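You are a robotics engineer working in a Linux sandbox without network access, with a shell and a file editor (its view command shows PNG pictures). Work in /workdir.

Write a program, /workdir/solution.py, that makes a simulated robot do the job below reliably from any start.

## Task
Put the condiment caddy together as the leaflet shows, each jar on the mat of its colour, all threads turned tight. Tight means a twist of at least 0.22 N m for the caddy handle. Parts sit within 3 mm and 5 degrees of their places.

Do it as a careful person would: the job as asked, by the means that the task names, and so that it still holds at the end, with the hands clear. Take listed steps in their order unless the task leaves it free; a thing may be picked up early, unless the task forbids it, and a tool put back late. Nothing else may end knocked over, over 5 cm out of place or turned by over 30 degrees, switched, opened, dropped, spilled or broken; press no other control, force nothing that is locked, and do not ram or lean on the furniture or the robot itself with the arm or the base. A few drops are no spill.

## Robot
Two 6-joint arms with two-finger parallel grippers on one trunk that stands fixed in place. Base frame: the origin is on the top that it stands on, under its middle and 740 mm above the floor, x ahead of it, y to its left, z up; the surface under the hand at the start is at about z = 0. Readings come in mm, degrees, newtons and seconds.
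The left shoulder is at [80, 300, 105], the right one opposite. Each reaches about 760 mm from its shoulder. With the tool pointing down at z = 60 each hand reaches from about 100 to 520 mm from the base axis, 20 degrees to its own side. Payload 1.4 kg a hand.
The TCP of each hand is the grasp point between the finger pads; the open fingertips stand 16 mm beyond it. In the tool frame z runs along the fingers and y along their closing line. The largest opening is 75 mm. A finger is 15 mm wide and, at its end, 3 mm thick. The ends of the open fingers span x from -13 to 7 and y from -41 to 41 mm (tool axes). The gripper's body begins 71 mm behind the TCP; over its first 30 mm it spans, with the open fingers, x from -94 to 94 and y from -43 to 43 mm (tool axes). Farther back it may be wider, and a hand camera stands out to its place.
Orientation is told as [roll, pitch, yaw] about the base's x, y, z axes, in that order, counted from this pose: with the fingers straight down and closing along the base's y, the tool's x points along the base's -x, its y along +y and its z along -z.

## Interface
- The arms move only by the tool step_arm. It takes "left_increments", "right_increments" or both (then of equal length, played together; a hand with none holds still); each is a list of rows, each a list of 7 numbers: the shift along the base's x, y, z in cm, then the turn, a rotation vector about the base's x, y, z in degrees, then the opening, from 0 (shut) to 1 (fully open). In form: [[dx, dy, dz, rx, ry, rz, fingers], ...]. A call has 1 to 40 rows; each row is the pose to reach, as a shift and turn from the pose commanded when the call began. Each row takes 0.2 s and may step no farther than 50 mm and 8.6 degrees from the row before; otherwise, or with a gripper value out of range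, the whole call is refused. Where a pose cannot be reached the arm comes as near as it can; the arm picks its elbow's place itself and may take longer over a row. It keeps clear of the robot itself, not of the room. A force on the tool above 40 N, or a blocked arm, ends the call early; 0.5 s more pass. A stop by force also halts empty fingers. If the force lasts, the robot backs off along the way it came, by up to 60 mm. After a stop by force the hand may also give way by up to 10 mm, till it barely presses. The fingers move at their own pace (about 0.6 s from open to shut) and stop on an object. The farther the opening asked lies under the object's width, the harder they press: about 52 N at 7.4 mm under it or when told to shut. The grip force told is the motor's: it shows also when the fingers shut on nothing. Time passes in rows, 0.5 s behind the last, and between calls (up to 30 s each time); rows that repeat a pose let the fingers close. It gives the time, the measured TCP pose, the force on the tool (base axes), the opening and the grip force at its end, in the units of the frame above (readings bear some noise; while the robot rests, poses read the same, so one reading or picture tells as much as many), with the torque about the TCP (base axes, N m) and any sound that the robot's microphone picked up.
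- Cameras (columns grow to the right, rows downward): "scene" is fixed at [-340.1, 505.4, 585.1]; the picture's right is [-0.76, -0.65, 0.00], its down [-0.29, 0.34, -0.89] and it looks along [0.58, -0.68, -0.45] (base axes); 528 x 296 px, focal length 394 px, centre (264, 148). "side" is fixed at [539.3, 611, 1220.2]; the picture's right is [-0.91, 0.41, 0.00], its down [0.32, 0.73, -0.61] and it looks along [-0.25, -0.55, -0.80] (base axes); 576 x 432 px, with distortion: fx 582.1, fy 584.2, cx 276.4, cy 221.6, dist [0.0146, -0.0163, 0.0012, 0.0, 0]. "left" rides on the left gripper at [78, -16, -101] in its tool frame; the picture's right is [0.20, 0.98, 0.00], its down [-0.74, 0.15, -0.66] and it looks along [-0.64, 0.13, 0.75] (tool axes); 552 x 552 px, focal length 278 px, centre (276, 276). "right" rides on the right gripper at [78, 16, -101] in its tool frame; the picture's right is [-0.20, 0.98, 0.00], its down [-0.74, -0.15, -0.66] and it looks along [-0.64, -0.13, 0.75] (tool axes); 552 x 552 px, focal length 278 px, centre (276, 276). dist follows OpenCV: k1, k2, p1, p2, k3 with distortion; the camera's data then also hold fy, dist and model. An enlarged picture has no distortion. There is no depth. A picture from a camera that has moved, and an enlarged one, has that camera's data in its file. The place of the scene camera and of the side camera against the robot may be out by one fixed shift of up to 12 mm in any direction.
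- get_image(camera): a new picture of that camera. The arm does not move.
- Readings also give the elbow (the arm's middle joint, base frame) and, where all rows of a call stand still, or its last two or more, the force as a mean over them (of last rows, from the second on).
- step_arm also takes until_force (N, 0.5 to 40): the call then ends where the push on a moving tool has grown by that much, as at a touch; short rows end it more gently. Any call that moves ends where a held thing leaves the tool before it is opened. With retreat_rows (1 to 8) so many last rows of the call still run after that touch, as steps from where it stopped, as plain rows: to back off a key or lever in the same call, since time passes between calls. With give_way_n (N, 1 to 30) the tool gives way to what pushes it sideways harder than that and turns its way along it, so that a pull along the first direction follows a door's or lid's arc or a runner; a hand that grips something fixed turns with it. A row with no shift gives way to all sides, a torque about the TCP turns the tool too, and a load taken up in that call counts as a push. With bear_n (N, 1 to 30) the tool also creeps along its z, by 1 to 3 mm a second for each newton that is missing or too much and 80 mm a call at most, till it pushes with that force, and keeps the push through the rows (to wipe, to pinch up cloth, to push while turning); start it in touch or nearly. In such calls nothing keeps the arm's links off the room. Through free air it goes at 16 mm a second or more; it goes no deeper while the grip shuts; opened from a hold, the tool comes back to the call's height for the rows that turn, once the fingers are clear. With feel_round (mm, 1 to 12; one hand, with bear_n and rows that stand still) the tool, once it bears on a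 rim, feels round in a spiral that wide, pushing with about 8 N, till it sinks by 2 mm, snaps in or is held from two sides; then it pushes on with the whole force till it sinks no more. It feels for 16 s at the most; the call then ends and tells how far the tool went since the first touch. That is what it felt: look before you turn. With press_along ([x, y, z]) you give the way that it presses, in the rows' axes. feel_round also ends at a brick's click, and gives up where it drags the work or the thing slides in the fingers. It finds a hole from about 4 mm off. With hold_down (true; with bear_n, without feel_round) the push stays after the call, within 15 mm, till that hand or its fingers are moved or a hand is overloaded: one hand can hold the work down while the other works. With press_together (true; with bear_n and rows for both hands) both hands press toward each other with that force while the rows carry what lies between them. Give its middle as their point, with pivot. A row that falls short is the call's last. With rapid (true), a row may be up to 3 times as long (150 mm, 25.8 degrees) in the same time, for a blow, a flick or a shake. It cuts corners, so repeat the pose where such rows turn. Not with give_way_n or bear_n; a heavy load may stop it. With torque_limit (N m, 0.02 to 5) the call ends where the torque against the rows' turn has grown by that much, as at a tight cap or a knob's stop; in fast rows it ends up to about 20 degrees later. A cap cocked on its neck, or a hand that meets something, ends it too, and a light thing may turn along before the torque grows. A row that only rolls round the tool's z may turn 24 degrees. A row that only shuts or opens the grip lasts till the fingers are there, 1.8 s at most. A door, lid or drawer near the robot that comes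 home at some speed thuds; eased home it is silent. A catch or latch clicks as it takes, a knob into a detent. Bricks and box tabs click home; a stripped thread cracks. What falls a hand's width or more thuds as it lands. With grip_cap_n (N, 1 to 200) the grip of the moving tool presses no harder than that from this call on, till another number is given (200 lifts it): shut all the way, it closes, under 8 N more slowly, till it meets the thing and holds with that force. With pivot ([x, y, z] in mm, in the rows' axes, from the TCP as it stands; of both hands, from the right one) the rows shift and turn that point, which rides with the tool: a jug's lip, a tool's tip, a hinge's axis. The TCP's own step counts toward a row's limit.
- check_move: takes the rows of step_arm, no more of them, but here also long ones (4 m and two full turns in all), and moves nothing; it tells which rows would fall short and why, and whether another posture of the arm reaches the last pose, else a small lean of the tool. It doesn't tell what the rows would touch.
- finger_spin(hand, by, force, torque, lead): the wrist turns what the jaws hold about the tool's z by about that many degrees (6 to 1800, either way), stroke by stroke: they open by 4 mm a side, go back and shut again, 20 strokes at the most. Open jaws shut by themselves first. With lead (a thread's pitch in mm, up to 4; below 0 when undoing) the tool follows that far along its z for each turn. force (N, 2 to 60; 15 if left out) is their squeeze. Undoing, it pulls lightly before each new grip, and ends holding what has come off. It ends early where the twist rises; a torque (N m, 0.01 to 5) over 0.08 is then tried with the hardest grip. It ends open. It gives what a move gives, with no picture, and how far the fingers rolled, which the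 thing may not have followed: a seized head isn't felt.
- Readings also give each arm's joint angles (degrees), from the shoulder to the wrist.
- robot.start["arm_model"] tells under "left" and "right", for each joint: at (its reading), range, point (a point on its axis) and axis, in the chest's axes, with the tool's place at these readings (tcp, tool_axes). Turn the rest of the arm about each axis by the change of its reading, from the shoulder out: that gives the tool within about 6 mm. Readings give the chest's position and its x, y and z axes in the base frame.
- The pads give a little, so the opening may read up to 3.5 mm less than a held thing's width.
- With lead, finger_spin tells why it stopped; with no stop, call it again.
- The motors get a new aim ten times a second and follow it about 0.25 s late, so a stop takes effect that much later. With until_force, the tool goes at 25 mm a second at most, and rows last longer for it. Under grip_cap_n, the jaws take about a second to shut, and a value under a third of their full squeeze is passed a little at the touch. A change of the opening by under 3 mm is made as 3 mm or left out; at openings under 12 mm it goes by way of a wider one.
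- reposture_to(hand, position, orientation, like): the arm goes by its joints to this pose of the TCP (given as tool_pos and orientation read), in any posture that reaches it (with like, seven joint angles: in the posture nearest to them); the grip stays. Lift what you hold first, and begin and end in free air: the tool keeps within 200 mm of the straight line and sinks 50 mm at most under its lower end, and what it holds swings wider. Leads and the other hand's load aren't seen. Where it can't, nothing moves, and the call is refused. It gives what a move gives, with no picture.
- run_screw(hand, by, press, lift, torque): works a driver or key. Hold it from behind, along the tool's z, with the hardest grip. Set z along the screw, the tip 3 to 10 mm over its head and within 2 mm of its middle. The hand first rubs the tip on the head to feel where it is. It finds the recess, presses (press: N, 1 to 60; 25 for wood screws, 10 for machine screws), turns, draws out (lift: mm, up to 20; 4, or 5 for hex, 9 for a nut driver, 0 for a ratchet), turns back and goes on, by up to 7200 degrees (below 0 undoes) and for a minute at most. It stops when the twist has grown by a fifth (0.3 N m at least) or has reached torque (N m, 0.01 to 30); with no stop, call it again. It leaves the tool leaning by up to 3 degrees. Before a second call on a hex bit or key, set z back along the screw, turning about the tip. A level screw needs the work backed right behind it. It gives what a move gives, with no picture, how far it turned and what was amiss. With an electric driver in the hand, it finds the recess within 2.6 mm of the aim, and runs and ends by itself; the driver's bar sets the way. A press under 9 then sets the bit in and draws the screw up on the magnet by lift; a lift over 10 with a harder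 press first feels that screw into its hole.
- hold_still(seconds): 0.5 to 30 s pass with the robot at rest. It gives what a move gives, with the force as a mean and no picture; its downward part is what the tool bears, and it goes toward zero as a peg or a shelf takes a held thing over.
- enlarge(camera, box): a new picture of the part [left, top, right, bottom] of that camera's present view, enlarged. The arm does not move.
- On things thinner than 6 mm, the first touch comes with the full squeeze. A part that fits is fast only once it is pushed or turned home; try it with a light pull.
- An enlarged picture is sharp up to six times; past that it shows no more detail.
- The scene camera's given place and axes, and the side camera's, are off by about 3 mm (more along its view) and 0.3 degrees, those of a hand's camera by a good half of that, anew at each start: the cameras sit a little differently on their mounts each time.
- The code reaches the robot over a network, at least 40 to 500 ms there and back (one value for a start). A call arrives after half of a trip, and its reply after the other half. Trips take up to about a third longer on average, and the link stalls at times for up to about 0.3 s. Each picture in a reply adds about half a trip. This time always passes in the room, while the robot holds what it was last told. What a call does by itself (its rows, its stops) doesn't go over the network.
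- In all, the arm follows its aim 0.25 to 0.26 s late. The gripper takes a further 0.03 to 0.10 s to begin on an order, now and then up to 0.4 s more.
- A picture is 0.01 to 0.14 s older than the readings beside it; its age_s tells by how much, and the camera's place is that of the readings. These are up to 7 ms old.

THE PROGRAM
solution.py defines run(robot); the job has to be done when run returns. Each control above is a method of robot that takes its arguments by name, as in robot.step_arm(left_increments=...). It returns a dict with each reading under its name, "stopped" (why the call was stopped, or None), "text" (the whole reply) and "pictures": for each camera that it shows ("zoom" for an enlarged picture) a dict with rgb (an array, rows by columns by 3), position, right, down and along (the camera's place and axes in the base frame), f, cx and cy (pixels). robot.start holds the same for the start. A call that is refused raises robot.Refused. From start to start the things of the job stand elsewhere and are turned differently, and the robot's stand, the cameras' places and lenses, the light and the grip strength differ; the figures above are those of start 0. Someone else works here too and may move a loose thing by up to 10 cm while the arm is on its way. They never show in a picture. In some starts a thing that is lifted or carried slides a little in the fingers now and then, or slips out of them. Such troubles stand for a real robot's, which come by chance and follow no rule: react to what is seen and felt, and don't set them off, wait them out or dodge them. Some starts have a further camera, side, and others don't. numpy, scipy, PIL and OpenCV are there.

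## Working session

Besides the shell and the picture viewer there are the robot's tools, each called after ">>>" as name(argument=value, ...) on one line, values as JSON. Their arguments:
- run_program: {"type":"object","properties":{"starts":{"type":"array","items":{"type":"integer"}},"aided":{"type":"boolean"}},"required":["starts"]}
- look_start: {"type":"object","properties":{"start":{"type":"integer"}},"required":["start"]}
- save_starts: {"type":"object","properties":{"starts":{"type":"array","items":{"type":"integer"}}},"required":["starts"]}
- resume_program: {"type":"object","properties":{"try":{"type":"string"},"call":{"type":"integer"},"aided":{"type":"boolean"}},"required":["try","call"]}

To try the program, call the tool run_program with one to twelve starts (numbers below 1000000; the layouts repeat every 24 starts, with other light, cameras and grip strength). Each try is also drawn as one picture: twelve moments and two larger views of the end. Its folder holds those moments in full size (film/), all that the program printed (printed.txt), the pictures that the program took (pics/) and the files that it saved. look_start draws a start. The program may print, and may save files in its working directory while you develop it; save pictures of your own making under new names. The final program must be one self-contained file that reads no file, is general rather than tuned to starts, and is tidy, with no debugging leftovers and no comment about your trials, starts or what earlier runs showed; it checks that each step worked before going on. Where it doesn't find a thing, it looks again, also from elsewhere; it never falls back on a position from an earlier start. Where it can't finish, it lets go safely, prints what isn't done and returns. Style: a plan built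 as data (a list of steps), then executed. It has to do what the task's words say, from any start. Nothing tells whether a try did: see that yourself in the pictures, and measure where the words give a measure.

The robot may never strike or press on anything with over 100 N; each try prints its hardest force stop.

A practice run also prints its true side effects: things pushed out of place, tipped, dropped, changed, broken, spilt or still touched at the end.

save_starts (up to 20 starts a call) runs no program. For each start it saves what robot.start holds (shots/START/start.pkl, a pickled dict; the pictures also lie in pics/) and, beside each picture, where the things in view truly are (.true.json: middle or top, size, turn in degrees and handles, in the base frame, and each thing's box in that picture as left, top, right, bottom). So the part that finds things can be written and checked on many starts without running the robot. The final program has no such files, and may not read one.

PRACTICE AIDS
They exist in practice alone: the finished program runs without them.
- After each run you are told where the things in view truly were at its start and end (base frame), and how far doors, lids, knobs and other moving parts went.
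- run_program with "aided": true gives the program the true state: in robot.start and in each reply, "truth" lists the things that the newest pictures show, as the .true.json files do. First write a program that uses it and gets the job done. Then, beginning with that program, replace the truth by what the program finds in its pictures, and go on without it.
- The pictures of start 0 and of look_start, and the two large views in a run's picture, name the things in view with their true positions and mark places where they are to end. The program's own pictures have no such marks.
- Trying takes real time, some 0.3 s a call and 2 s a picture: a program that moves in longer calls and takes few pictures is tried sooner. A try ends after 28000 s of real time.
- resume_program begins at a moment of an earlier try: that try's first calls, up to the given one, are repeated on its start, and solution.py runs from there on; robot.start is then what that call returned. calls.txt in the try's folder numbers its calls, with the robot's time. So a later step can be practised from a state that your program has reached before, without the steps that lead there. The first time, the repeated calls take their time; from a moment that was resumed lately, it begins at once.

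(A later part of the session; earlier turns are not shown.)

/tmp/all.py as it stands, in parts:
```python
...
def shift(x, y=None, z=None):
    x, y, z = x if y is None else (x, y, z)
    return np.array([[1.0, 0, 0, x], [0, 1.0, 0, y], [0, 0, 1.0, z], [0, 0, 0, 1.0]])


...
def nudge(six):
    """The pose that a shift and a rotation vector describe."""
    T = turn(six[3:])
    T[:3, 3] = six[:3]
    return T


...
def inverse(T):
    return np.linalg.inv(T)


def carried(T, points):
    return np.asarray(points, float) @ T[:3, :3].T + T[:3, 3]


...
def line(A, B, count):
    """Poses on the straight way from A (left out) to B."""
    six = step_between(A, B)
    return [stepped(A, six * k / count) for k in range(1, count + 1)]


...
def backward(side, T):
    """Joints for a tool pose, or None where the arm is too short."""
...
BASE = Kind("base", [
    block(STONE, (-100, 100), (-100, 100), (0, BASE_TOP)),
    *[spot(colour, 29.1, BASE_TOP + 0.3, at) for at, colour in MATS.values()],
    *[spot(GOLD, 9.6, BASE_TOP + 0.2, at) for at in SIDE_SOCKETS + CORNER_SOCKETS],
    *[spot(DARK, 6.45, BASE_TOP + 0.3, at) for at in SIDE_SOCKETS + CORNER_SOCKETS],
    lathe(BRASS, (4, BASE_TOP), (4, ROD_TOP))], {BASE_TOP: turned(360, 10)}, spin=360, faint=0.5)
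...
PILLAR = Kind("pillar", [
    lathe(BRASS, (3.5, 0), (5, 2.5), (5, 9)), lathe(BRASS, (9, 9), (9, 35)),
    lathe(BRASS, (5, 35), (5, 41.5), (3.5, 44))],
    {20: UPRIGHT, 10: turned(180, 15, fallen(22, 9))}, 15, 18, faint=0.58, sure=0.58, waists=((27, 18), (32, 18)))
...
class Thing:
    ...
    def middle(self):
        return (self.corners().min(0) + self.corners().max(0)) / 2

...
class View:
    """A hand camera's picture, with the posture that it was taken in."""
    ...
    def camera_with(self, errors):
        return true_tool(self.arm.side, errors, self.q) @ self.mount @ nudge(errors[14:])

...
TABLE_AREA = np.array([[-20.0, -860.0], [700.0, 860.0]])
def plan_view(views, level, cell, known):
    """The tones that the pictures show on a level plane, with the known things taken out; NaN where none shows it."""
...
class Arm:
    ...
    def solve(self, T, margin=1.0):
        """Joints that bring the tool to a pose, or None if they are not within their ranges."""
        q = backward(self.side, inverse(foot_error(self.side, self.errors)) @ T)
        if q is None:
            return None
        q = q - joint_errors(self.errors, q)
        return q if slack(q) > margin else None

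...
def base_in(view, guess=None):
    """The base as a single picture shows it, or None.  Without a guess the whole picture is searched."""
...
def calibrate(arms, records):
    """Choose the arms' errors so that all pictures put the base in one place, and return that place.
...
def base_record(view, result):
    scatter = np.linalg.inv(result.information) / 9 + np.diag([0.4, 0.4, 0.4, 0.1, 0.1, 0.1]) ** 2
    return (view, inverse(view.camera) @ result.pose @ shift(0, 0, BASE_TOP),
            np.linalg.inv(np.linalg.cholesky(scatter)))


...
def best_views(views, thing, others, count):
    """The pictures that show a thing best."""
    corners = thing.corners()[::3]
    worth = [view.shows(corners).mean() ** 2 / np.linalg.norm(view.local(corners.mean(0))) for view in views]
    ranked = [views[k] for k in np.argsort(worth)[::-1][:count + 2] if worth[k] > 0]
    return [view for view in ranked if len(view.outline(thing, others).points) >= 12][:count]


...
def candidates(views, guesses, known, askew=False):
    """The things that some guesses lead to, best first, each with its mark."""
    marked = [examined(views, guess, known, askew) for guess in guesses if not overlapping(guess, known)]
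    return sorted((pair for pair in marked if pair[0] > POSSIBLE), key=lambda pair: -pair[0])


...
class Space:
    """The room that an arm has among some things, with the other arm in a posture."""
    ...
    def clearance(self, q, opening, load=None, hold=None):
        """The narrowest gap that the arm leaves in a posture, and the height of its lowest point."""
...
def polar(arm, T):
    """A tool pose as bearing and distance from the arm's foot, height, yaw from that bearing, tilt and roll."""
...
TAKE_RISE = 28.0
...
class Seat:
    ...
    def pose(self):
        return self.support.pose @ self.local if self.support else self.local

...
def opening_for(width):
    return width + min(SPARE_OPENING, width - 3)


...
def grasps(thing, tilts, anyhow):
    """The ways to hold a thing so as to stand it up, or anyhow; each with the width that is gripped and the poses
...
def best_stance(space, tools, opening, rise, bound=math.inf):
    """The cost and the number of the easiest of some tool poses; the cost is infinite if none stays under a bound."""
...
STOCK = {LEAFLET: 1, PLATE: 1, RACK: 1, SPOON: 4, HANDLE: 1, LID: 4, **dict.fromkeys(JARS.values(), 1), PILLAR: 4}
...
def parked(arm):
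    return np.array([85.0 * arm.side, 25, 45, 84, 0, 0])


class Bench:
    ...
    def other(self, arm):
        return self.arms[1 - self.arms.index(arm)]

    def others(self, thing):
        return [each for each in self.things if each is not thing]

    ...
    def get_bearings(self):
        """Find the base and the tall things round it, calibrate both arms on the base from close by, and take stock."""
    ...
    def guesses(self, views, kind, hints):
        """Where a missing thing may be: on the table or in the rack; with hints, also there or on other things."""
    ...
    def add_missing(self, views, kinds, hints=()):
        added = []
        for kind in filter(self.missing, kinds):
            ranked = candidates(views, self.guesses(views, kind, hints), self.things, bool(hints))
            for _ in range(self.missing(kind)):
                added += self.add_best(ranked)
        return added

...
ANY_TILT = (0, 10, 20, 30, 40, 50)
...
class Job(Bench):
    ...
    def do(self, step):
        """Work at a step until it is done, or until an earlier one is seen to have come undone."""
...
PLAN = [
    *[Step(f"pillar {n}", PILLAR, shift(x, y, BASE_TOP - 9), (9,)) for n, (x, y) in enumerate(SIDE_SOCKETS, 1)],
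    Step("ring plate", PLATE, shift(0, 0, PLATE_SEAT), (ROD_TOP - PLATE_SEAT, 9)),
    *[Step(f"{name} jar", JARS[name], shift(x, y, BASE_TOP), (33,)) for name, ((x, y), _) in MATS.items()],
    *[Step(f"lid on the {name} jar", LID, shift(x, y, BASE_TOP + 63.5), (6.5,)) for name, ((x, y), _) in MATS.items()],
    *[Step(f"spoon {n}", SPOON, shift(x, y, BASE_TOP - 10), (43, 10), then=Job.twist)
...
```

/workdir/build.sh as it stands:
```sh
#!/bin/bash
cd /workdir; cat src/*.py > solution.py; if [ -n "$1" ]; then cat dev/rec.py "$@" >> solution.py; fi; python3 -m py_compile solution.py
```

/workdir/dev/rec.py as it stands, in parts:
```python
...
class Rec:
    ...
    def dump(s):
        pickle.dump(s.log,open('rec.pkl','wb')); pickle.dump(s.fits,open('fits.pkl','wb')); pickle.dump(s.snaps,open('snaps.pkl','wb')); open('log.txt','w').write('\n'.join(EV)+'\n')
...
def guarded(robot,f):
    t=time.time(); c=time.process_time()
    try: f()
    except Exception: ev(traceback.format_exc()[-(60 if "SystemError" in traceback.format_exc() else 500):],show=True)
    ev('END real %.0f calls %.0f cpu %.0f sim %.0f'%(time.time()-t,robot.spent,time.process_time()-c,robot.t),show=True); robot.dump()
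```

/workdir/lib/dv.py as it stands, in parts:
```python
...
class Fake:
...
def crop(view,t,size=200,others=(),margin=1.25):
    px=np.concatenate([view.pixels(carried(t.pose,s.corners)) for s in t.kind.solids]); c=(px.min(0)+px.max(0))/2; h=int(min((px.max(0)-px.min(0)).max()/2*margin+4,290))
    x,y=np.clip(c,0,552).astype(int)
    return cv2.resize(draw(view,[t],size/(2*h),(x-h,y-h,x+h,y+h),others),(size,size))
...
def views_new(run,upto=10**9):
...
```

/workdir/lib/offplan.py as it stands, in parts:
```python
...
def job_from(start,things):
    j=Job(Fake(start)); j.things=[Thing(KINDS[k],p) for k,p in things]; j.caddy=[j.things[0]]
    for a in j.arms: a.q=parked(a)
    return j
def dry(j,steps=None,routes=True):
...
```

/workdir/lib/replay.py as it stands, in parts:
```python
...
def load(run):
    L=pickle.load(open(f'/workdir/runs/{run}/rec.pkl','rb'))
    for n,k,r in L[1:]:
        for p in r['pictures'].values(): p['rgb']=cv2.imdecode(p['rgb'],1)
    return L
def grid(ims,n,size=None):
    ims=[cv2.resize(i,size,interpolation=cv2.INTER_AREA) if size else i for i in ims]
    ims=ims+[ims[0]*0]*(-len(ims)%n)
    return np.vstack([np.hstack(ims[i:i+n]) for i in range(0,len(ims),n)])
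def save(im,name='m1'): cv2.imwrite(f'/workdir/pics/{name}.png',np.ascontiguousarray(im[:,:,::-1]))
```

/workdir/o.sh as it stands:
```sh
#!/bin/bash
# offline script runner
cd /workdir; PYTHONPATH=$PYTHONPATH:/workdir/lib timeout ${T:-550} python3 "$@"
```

```bash
cd /workdir; cat > lib/frompics.py <<'E'
from offplan import *
st0=pickle.load(open('/workdir/shots/0/start.pkl','rb'))
MOUNT={'left':nudge(np.array([77.2,-16.5,-101.7,-34.35,-27.95,74.7])),'right':nudge(np.array([78.1,16.4,-101.2,-29.5,-36.3,96.85]))}
def pic_views(run,arms,a=1,b=10**9,width=0):
    F=sorted((int(f.split('/')[-1].split('_')[0]),f) for f in glob.glob(f'/workdir/runs/{run}/pics/*.png')); V=[]
    for n,f in F:
        if a<=n<=b:
            name=f[:-4].split('_')[-1]; d=json.load(open(f[:-4]+'.json')); d['rgb']=cv2.imread(f)[:,:,::-1]; arm=arms[name=='right']
            u,_,vt=np.linalg.svd(np.array([d['right'],d['down'],d['along']]).T); g=shift(d['position']); g[:3,:3]=u@vt
            arm.reading=g@inverse(MOUNT[name]); arm.q=backward(arm.side,arm.reading); arm.width=width
            v=View(arm,d); v.n=n; v.tool=arm.tool; V.append(v)
    return V
def state(run):
    import os
    f=f'/workdir/cases/state_{run}.st'; j=Job(Fake(st0))
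    if not os.path.exists(f):
        V=pic_views(run,j.arms,1,90)[:32]
        recs=[base_record(v,r) for v in V[:20] for r in [base_in(v)] if r]; B=calibrate(j.arms,recs)
        for v in V: v.camera=v.camera_with(v.arm.errors)
        recs+=[base_record(v,r) for v in V[20:] for r in [base_in(v,B)] if r]; B=calibrate(j.arms,recs)
        for v in V: v.camera=v.camera_with(v.arm.errors)
        j.things=[Thing(BASE,B)]; j.caddy=list(j.things); A=j.add_missing(V,STOCK); print(run,[(t.kind.name[:5],round(m,2)) for m,t,_ in A],flush=True)
        pickle.dump(([a.errors for a in j.arms],[(t.kind.name,t.pose) for t in j.things]),open(f,'wb'))
    E,T=pickle.load(open(f,'rb')); j=job_from(st0,T)
    for a,e in zip(j.arms,E): a.errors=e
    return j
if __name__=='__main__':
    for s in sys.argv[1:]:
        j=state(f'034_start{s}'); print(s,[(t.kind.name[:5],t.middle()[:2].round().tolist()) for t in j.things]); dry(j)
E
(T=1500 ./o.sh lib/frompics.py 14 16 17 15 19 > /tmp/fp.txt 2>&1 &) ; cat > /tmp/s4.py <<'E'
def run(robot):
    robot=Rec(robot); job=Job(robot)
    def f():
        global TRIES; TRIES=2
        job.get_bearings()
        for step in PLAN[:9]:
            TRIES=2 if 'white' in step.text else 20
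            job.do(step)
    guarded(robot,f)
E
./build.sh /tmp/s4.py
```

```text
(no output)
```

>>> run_program(starts=[18], aided=true)

```text
start 18: the program ran to its end; ended at 1901 s after 775 calls; force stops 0; side effects: none; picture: runs/035_start18/film.png
truly, at the start (base frame, mm): caddy base middle [291.0, 222.0, 42.0], turned -86.0 degrees; ring plate middle [420.0, 502.0, 12.0], turned -89.0 degrees; brass pillar middle [270.0, 53.0, 22.0], turned -125.0 degrees; condiment spoon middle [354.0, 30.0, 69.0], turned -90.0 degrees; chilli flake jar middle [45.0, 144.0, 35.0], turned -71.0 degrees; jar lid middle [221.0, -259.0, 15.0], turned -42.0 degrees; brass pillar middle [270.0, -169.0, 22.0], turned 100.0 degrees; condiment spoon middle [354.0, -12.0, 69.0], turned -90.0 degrees; sugar jar middle [130.0, 460.0, 35.0], turned 173.0 degrees; jar lid middle [265.0, 528.0, 15.0], turned 88.0 degrees; brass pillar middle [130.0, 202.0, 22.0], turned 5.0 degrees; condiment spoon middle [354.0, -54.0, 69.0], turned -90.0 degrees; fish sauce jar middle [5.0, 570.0, 35.0], turned -114.0 degrees; jar lid middle [285.0, 707.0, 15.0], turned -129.0 degrees; brass pillar middle [398.0, 18.0, 22.0], turned 86.0 degrees; condiment spoon middle [354.0, -96.0, 69.0], turned -90.0 degrees
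truly, at the end (base frame, mm): caddy base middle [291.0, 222.0, 42.0], turned -86.0 degrees; ring plate middle [290.0, 222.0, 60.0], turned -175.0 degrees; brass pillar middle [209.0, 216.0, 35.0], turned -106.0 degrees; condiment spoon middle [354.0, 30.0, 69.0], turned -90.0 degrees; chilli flake jar middle [45.0, 144.0, 35.0], turned -71.0 degrees; jar lid middle [221.0, -259.0, 15.0], turned -42.0 degrees; brass pillar middle [285.0, 303.0, 35.0], turned -152.0 degrees; condiment spoon middle [354.0, -12.0, 69.0], turned -90.0 degrees; sugar jar middle [130.0, 460.0, 35.0], turned 173.0 degrees; jar lid middle [265.0, 528.0, 15.0], turned 88.0 degrees; brass pillar middle [297.0, 140.0, 35.0], turned -21.0 degrees; condiment spoon middle [354.0, -54.0, 69.0], turned -90.0 degrees; fish sauce jar middle [-78.0, 541.0, 26.0], turned -70.0 degrees; jar lid middle [285.0, 707.0, 15.0], turned -129.0 degrees; brass pillar middle [373.0, 228.0, 35.0], turned 75.0 degrees; condiment spoon middle [354.0, -96.0, 69.0], turned -90.0 degrees
[222] NOTE stopped in row 8 (left hand): the held thing left the tool; the commanded pose is now the measured one ['heard: thud', 'stopped in row 8 (left hand): the held thing left the tool; the commanded pose is now the measured one']
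brown jar: the left arm was stopped: stopped in row 8 (left hand): the held thing left the tool; the commanded pose is now the measured one; looking again
brown jar: no brown jar is seen; looking again
brown jar: no brown jar is seen; looking again
brown jar: no brown jar is seen; looking again
brown jar: no brown jar is seen; looking again
brown jar: no brown jar is seen; looking again
brown jar: no brown jar is seen; looking again
brown jar: no brown jar is seen; looking again
brown jar: no brown jar is seen; looking again
brown jar: no brown jar is seen; looking again
[775] Traceback (most recent call last):
  File "solution.py", line 2110, in guarded
    try: f()
         ~^^
  File "solution.py", line 2120, in f
    job.do(step)
    ~~~~~~^^^^^^
  File "solution.py", line 2098, in _d
    QUIET[0]=False; snap(s,step.text); return _do(s,step)
                                              ~~~^^^^^^^^
  File "solution.py", line 1948, in do
    raise Trouble(f"{step.text} has been tried too often")
<run_path>.Trouble: brown jar has been tried too often

[775] END real 2328 calls 1668 cpu 659 sim 1901
```

```bash
cd /workdir; grep -E "!!|^034|^1[0-9] |spot|Error" /tmp/fp.txt | cut -c1-420; grep -E "CARRY|TROUBLE|TRUTHMOVE|cand|stock" runs/035_start18/log.txt | sed -n '/CARRY brown/,$p' | head -24 | cut -c1-200
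```

```text
034_start14 [('leafl', 0.37), ('ring ', 0.63), ('rack', 0.59), ('spoon', 0.6), ('spoon', 0.53), ('spoon', 0.52), ('spoon', 0.43), ('handl', 0.71), ('lid', 0.75), ('lid', 0.75), ('lid', 0.69), ('lid', 0.69), ('green', 0.51), ('brown', 0.58), ('red j', 0.49), ('white', 0.65), ('pilla', 0.68), ('pilla', 0.67), ('pilla', 0.63), ('pilla', 0.59)]
14 [('base', [270.0, -249.0]), ('leafl', [614.0, -293.0]), ('ring ', [492.0, 85.0]), ('rack', [366.0, -522.0]), ('spoon', [389.0, -433.0]), ('spoon', [390.0, -559.0]), ('spoon', [390.0, -475.0]), ('spoon', [390.0, -518.0]), ('handl', [152.0, -419.0]), ('lid', [322.0, -32.0]), ('lid', [315.0, 179.0]), ('lid', [100.0, -562.0]), ('lid', [143.0, -705.0]), ('green', [428.0, -316.0]), ('brown', [307.0, 82.0]), ('red j', [4
   handle           r 13.3 [ 172. -116.   20.] [ 424. -102.  -66.] spot [330.  30.] 24.1s 2.5s !! the right arm finds no clear way
034_start16 [('leafl', 0.47), ('ring ', 0.7), ('rack', 0.63), ('spoon', 0.58), ('spoon', 0.55), ('spoon', 0.52), ('spoon', 0.35), ('handl', 0.71), ('lid', 0.75), ('lid', 0.75), ('lid', 0.74), ('lid', 0.74), ('green', 0.61), ('brown', 0.52), ('red j', 0.57), ('white', 0.59), ('pilla', 0.73), ('pilla', 0.66), ('pilla', 0.66), ('pilla', 0.45)]
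16 [('base', [236.0, 95.0]), ('leafl', [614.0, 5.0]), ('ring ', [346.0, 341.0]), ('rack', [385.0, -210.0]), ('spoon', [409.0, -120.0]), ('spoon', [409.0, -162.0]), ('spoon', [409.0, -204.0]), ('spoon', [415.0, -241.0]), ('handl', [294.0, -259.0]), ('lid', [194.0, -278.0]), ('lid', [501.0, 521.0]), ('lid', [213.0, 572.0]), ('lid', [129.0, -188.0]), ('green', [286.0, -132.0]), ('brown', [442.0, 96.0]), ('red j', [394.0
   handle           l 11.3 [565. -42.  40.] [ 454. -104.  -47.] spot [ 240. -120.] 17.3s 1.0s 
034_start17 [('leafl', 0.37), ('ring ', 0.67), ('rack', 0.62), ('spoon', 0.59), ('spoon', 0.58), ('spoon', 0.57), ('spoon', 0.46), ('handl', 0.67), ('lid', 0.75), ('lid', 0.75), ('lid', 0.74), ('lid', 0.74), ('green', 0.43), ('brown', 0.51), ('red j', 0.46), ('white', 0.6), ('pilla', 0.69), ('pilla', 0.62), ('pilla', 0.61), ('pilla', 0.59)]
17 [('base', [293.0, -263.0]), ('leafl', [616.0, -293.0]), ('ring ', [438.0, 64.0]), ('rack', [383.0, -510.0]), ('spoon', [406.0, -420.0]), ('spoon', [406.0, -462.0]), ('spoon', [406.0, -505.0]), ('spoon', [407.0, -546.0]), ('handl', [475.0, -459.0]), ('lid', [234.0, 115.0]), ('lid', [150.0, 53.0]), ('lid', [276.0, -673.0]), ('lid', [224.0, -468.0]), ('green', [123.0, -464.0]), ('brown', [253.0, -70.0]), ('red j', [4
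   handle           r 13.1 [435. -90.  25.] [ 424. -101.  -61.] spot [330.  30.] 17.6s 1.0s 
034_start15 [('leafl', 0.41), ('ring ', 0.7), ('rack', 0.58), ('spoon', 0.61), ('spoon', 0.55), ('spoon', 0.52), ('spoon', 0.45), ('handl', 0.58), ('lid', 0.75), ('lid', 0.75), ('lid', 0.75), ('lid', 0.69), ('green', 0.51), ('brown', 0.51), ('red j', 0.47), ('white', 0.57), ('pilla', 0.73), ('pilla', 0.73), ('pilla', 0.59), ('pilla', 0.55)]
15 [('base', [340.0, -240.0]), ('leafl', [607.0, -300.0]), ('ring ', [518.0, 32.0]), ('rack', [381.0, -510.0]), ('spoon', [405.0, -419.0]), ('spoon', [405.0, -461.0]), ('spoon', [406.0, -503.0]), ('spoon', [405.0, -545.0]), ('handl', [543.0, -597.0]), ('lid', [152.0, 213.0]), ('lid', [434.0, 210.0]), ('lid', [267.0, -644.0]), ('lid', [123.0, -629.0]), ('green', [207.0, -498.0]), ('brown', [229.0, -65.0]), ('red j', [
   lid on the white l 0.1 [385.  -2.   0.] [376.   1.   0.] spot [240. -30.] 5.2s 0.8s 
   handle           r 3.8 [532.  49.  20.] [286.  -5.  17.] spot [182. -51.] 18.0s 1.6s 
   handle           l 8.8 [315. 115. -35.] [316.   4.  55.] spot [270.  60.] 24.4s 0.9s 
034_start19 [('leafl', 0.4), ('ring ', 0.7), ('rack', 0.64), ('spoon', 0.59), ('spoon', 0.57), ('spoon', 0.55), ('spoon', 0.51), ('handl', 0.7), ('lid', 0.75), ('lid', 0.75), ('lid', 0.75), ('lid', 0.74), ('green', 0.56), ('brown', 0.54), ('red j', 0.6), ('white', 0.48), ('pilla', 0.75), ('pilla', 0.75), ('pilla', 0.73), ('pilla', 0.71)]
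19 [('base', [273.0, 147.0]), ('leafl', [610.0, 106.0]), ('ring ', [466.0, 440.0]), ('rack', [358.0, -109.0]), ('spoon', [381.0, -18.0]), ('spoon', [382.0, -144.0]), ('spoon', [381.0, -60.0]), ('spoon', [382.0, -102.0]), ('handl', [454.0, -42.0]), ('lid', [182.0, 380.0]), ('lid', [100.0, -50.0]), ('lid', [323.0, -270.0]), ('lid', [277.0, 611.0]), ('green', [254.0, -29.0]), ('brown', [478.0, 620.0]), ('red j', [268.0,
   handle           r 10.0 [443.  53.  35.] [ 211. -104.  -51.] spot [ 210. -150.] 15.7s 0.8s 
[213] CARRY brown jar  l 1.7 [  7. 572.] [277.   4.   0.  -0.] [302.  -3.   0.  -0.] 
[222] TRUTHMOVE fish sauce jar [-78. 541.  26.] 90
[222] TROUBLE the left arm was stopped: stopped in row 8 (left hand): the held thing left the tool; the commanded pose is now the measured one
[239] cand brown jar 8 v 64 g 7s
[239] stock 8 views; missing ['brown jar'] gone []
[280] cand brown jar 20 v 64 g 9s 0.26[338 177  57] l0
[287] cand brown jar 23 v 1 g 1s
[287] stock 20 views; missing ['brown jar'] gone []
[287] TROUBLE no brown jar is seen
[295] cand brown jar 4 v 63 g 6s
[295] stock 4 views; missing ['brown jar'] gone []
[336] cand brown jar 20 v 63 g 8s
[336] stock 20 views; missing ['brown jar'] gone []
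[336] TROUBLE no brown jar is seen
[345] cand brown jar 4 v 63 g 4s
[345] stock 4 views; missing ['brown jar'] gone []
[386] cand brown jar 20 v 63 g 10s 0.28[339 178  56] l0
[393] cand brown jar 23 v 1 g 1s
[393] stock 20 views; missing ['brown jar'] gone []
[393] TROUBLE no brown jar is seen
[402] cand brown jar 4 v 63 g 5s
[402] stock 4 views; missing ['brown jar'] gone []
[443] cand brown jar 20 v 63 g 10s 0.26[337 176  56] l0
[450] cand brown jar 23 v 1 g 1s
```

```bash
cd /workdir; cat > lib/planv.py <<'E'
from frompics import *
S.TABLE_AREA[:]=[[-300,-1000],[850,1000]]
ims=[]
for run in ['034_start14','034_start16','034_start17','034_start19','034_start15','035_start18']:
    if run[:3]=='035': arms,V,L=views_new(run,70)
    else: j=state(run); V=pic_views(run,j.arms,1,90)[:20]
    p=plan_view(V,0,4.0,[]); g=np.exp(p[...,0]*4); im=np.nan_to_num(np.dstack([g*np.exp(p[...,1]/1.5),g,g*np.exp(-p[...,2])])-5).clip(0,255).astype(np.uint8)
    im=np.ascontiguousarray(im)
    for x in (-100,0,700): cv2.line(im,(0,(x+300)//4),(999,(x+300)//4),(255,0,0),1)
    for y in (-860,860): cv2.line(im,((y+1000)//4,0),((y+1000)//4,999),(255,0,0),1)
    ims.append(im[::-1,::-1])
cv2.imwrite('/workdir/pics/m1.png',np.vstack([np.hstack(ims[:3]),np.hstack(ims[3:])])[:,:,::-1])
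E
./o.sh lib/planv.py
```

```text
(no output)
```

View /workdir/pics/m1.png

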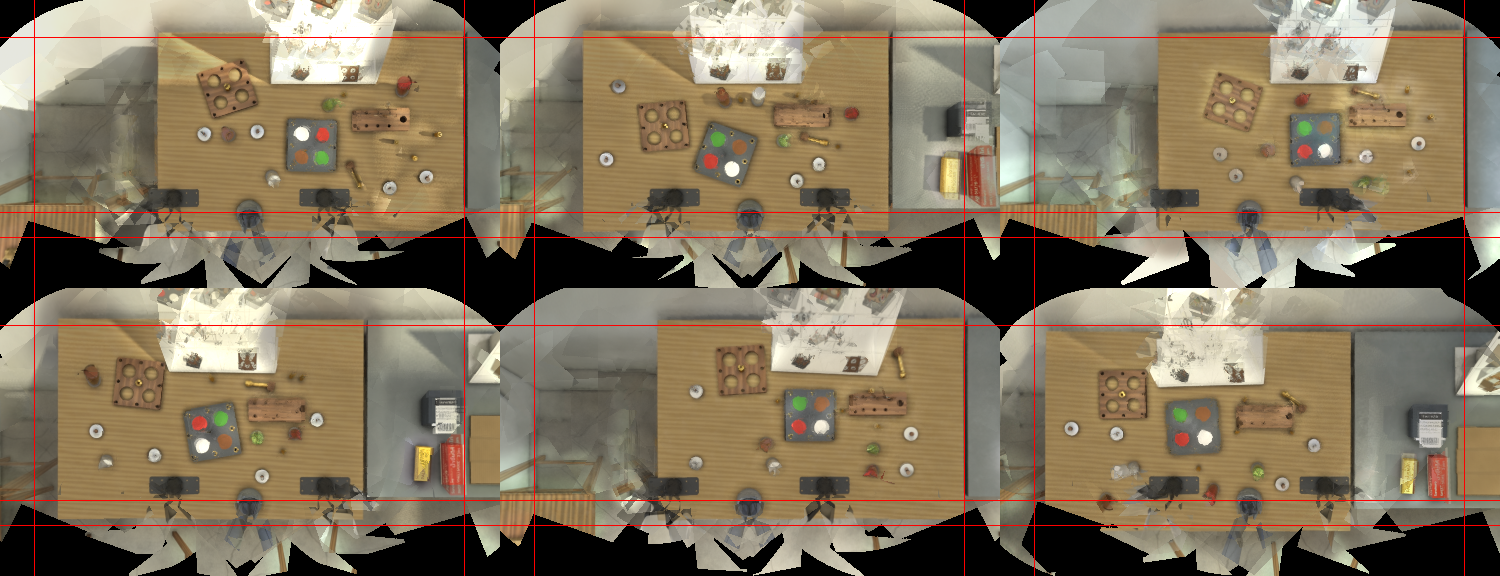

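```bash
cd /workdir; grep -ho "spot \[.*\]" runs/0{26,29,30,31,32,33}_*/log.txt | sort | uniq -c | awk '{gsub(/[\[\]]/," "); if ($4>300||$4<-300) print}'; cat > lib/t15.py <<'E'
from frompics import *
run='034_start15'; j=state(run); B=j.caddy[0].pose
j.things=[t for t in j.things if t.kind is not PILLAR]
for s in PLAN[:3]:
    t=Thing(PILLAR,B@s.seat); j.things.append(t); j.caddy.append(t)
N=sorted(int(f.split('/')[-1].split('_')[0]) for f in glob.glob(f'/workdir/runs/{run}/pics/*.png'))
V=pic_views(run,j.arms,N[-11],N[-1])
for a in j.arms: a.q=parked(a)
R=candidates(V,j.guesses(V,PILLAR,[Thing(PILLAR,B@PLAN[3].seat)]),j.things,True); print([(round(m,2),t.middle(),t.pose[:3,2]) for m,t in R[:4]])
t=R[0][1]; j.things.append(t); save(grid([crop(v,t,260,j.others(t),3) for v in best_views(V,t,j.others(t),6)],6))
pickle.dump([(x.kind.name,x.pose) for x in j.things],open('/workdir/cases/wedge15.st','wb'))
print(carried(inverse(B),t.middle()),(inverse(B)@t.pose)[:3,2])
for arm in j.arms:
    space=Space(arm,j.others(t),j.other(arm),parked(j.other(arm))); best=[]
    for hold,width,poses in grasps(t,ANY_TILT,True):
        tool=poses[0]@inverse(hold); q=arm.solve(tool)
        if q is not None: best.append((min(space.clearance(q,opening_for(width))),best_stance(space,[tool],opening_for(width),TAKE_RISE)[0],width,*polar(arm,tool)[3:]))
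    best.sort(reverse=True); print(arm.name,len(best),np.array(best[:5]))
E
./o.sh lib/t15.py
```

```text
      1 spot   183. -323. 
      2 spot   183. -324. 
      1 spot   354. -462. 
      2 spot   355. -348. 
      1 spot   357. -393. 
      1 spot   361. -453. 
      1 spot   390. -532. 
      1 spot   404. -505. 
      1 spot   420. -478. 
      1 spot   421. -476. 
      1 spot  361. 318. 
[(0.68, array([ 347.8, -128.2,   14.5]), array([-1. ,  0.2, -0. ])), (0.67, array([ 349.9, -128.4,    8.6]), array([-1. ,  0.2, -0. ])), (0.66, array([ 349.3, -127.9,    9.7]), array([-1. ,  0.2,  0. ])), (0.4, array([506. ,  18.8,  30.5]), array([ 0.6,  0.8, -0. ]))]
[-111.4    8.5   14.5] [-0.2 -1.  -0. ]
left 186 [[ -1.5   inf  44.  -43.6  30.   -0. ]
 [ -2.1   inf  44.  -43.7  40.   -0. ]
 [ -3.3   inf  44.  -43.5  20.   -0. ]
 [ -4.8   inf  18.   47.2  10.  -22. ]
 [ -4.8   inf  18.   47.2   5.  -22. ]]
right 333 [[-0.9  inf 44.  50.3 30.   0. ]
 [-1.   inf 44.  50.1 20.  -0. ]
 [-1.1  inf 44.  49.7 -0.  -0. ]
 [-1.1  inf 44.  49.9 10.   0. ]
 [-1.5  inf 44.  50.4 40.   0. ]]
```

View /workdir/pics/m1.png

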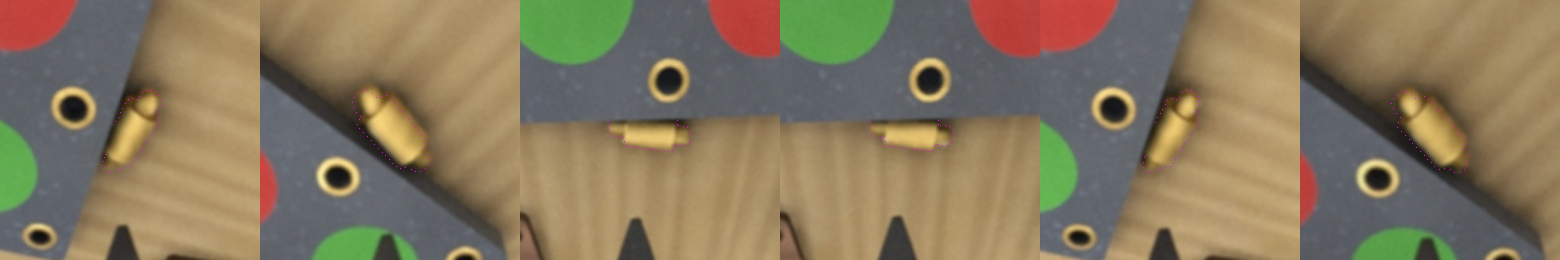

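```bash
cd /workdir; ls runs/034_start18/pics | grep png | awk -F_ '$1>270 && $1<385' | tr '\n' ' '; cat > lib/t18.py <<'E'
from frompics import *
run='034_start18'; j=state(run); arm=j.arms[0]
V=pic_views(run,j.arms,int(sys.argv[1]),380,50); ims=[]
for v in V:
    im=cv2.resize(v.rgb[130:350,190:370],None,fx=1.45,fy=1.45,interpolation=cv2.INTER_CUBIC); cv2.putText(im,str(v.n),(2,13),0,.5,(255,0,0),1); ims.append(im); print(v.n,v.tool[:3,3],polar(arm,v.tool)[3:])
save(grid(ims,6))
E
./o.sh lib/t18.py 283
```

```text
273_left.png 279_left.png 281_left.png 284_left.png 288_left.png 290_left.png 293_left.png 299_left.png 301_left.png 304_left.png 307_left.png 309_left.png 311_left.png 318_left.png 324_left.png 330_left.png 338_left.png 347_left.png 356_left.png 368_left.png 370_left.png 380_left.png 382_left.png 034_start18 [('leafl', 0.38), ('ring ', 0.68), ('rack', 0.64), ('spoon', 0.58), ('spoon', 0.57), ('spoon', 0.54), ('spoon', 0.54), ('handl', 0.71), ('lid', 0.75), ('lid', 0.75), ('lid', 0.75), ('lid', 0.74), ('green', 0.53), ('brown', 0.38), ('red j', 0.56), ('white', 0.52), ('pilla', 0.74), ('pilla', 0.71), ('pilla', 0.68), ('pilla', 0.65)]
284 [ 44.5 144.6  60.2] [35.8 10.3  0.1]
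288 [ 47.7 146.6  85.1] [34.9  9.4  0.5]
290 [239.4 261.  138. ] [1.3 9.4 1.2]
293 [243.6 263.9 130.7] [0.2 9.7 0.4]
299 [241.8 262.2 145. ] [0.7 9.7 0.2]
301 [129.5 462.3 121. ] [8.  0.2 0.1]
304 [130.4 462.5  60.4] [ 8.7  0.  -0.1]
307 [130.5 461.2  86. ] [ 8.9 -0.3 -0.1]
309 [253.3 173.7 136.1] [ 7.3  0.  -0.2]
311 [248.5 175.3 122.7] [ 8.  -0.4  0.8]
318 [249.  176.8 111.6] [ 9.1 -0.1  0.4]
324 [251.7 175.6 111.8] [ 6.4 -1.1  0.4]
330 [247.1 177.3 114.1] [ 7.7 -0.1  0.6]
338 [252.3 175.5 112.3] [7.  2.4 0.8]
347 [252.6 177.6 109.3] [7.1 2.8 0.3]
356 [251.5 174.1 110.5] [8.5 2.5 0.9]
368 [179.3   1.5  71.9] [-6.3  8.1 -0.2]
370 [180.3   0.6  61.4] [-6.6  7.7 -0.2]
380 [ 85.8  87.6 187.7] [110.1   3.1 -32.4]
```

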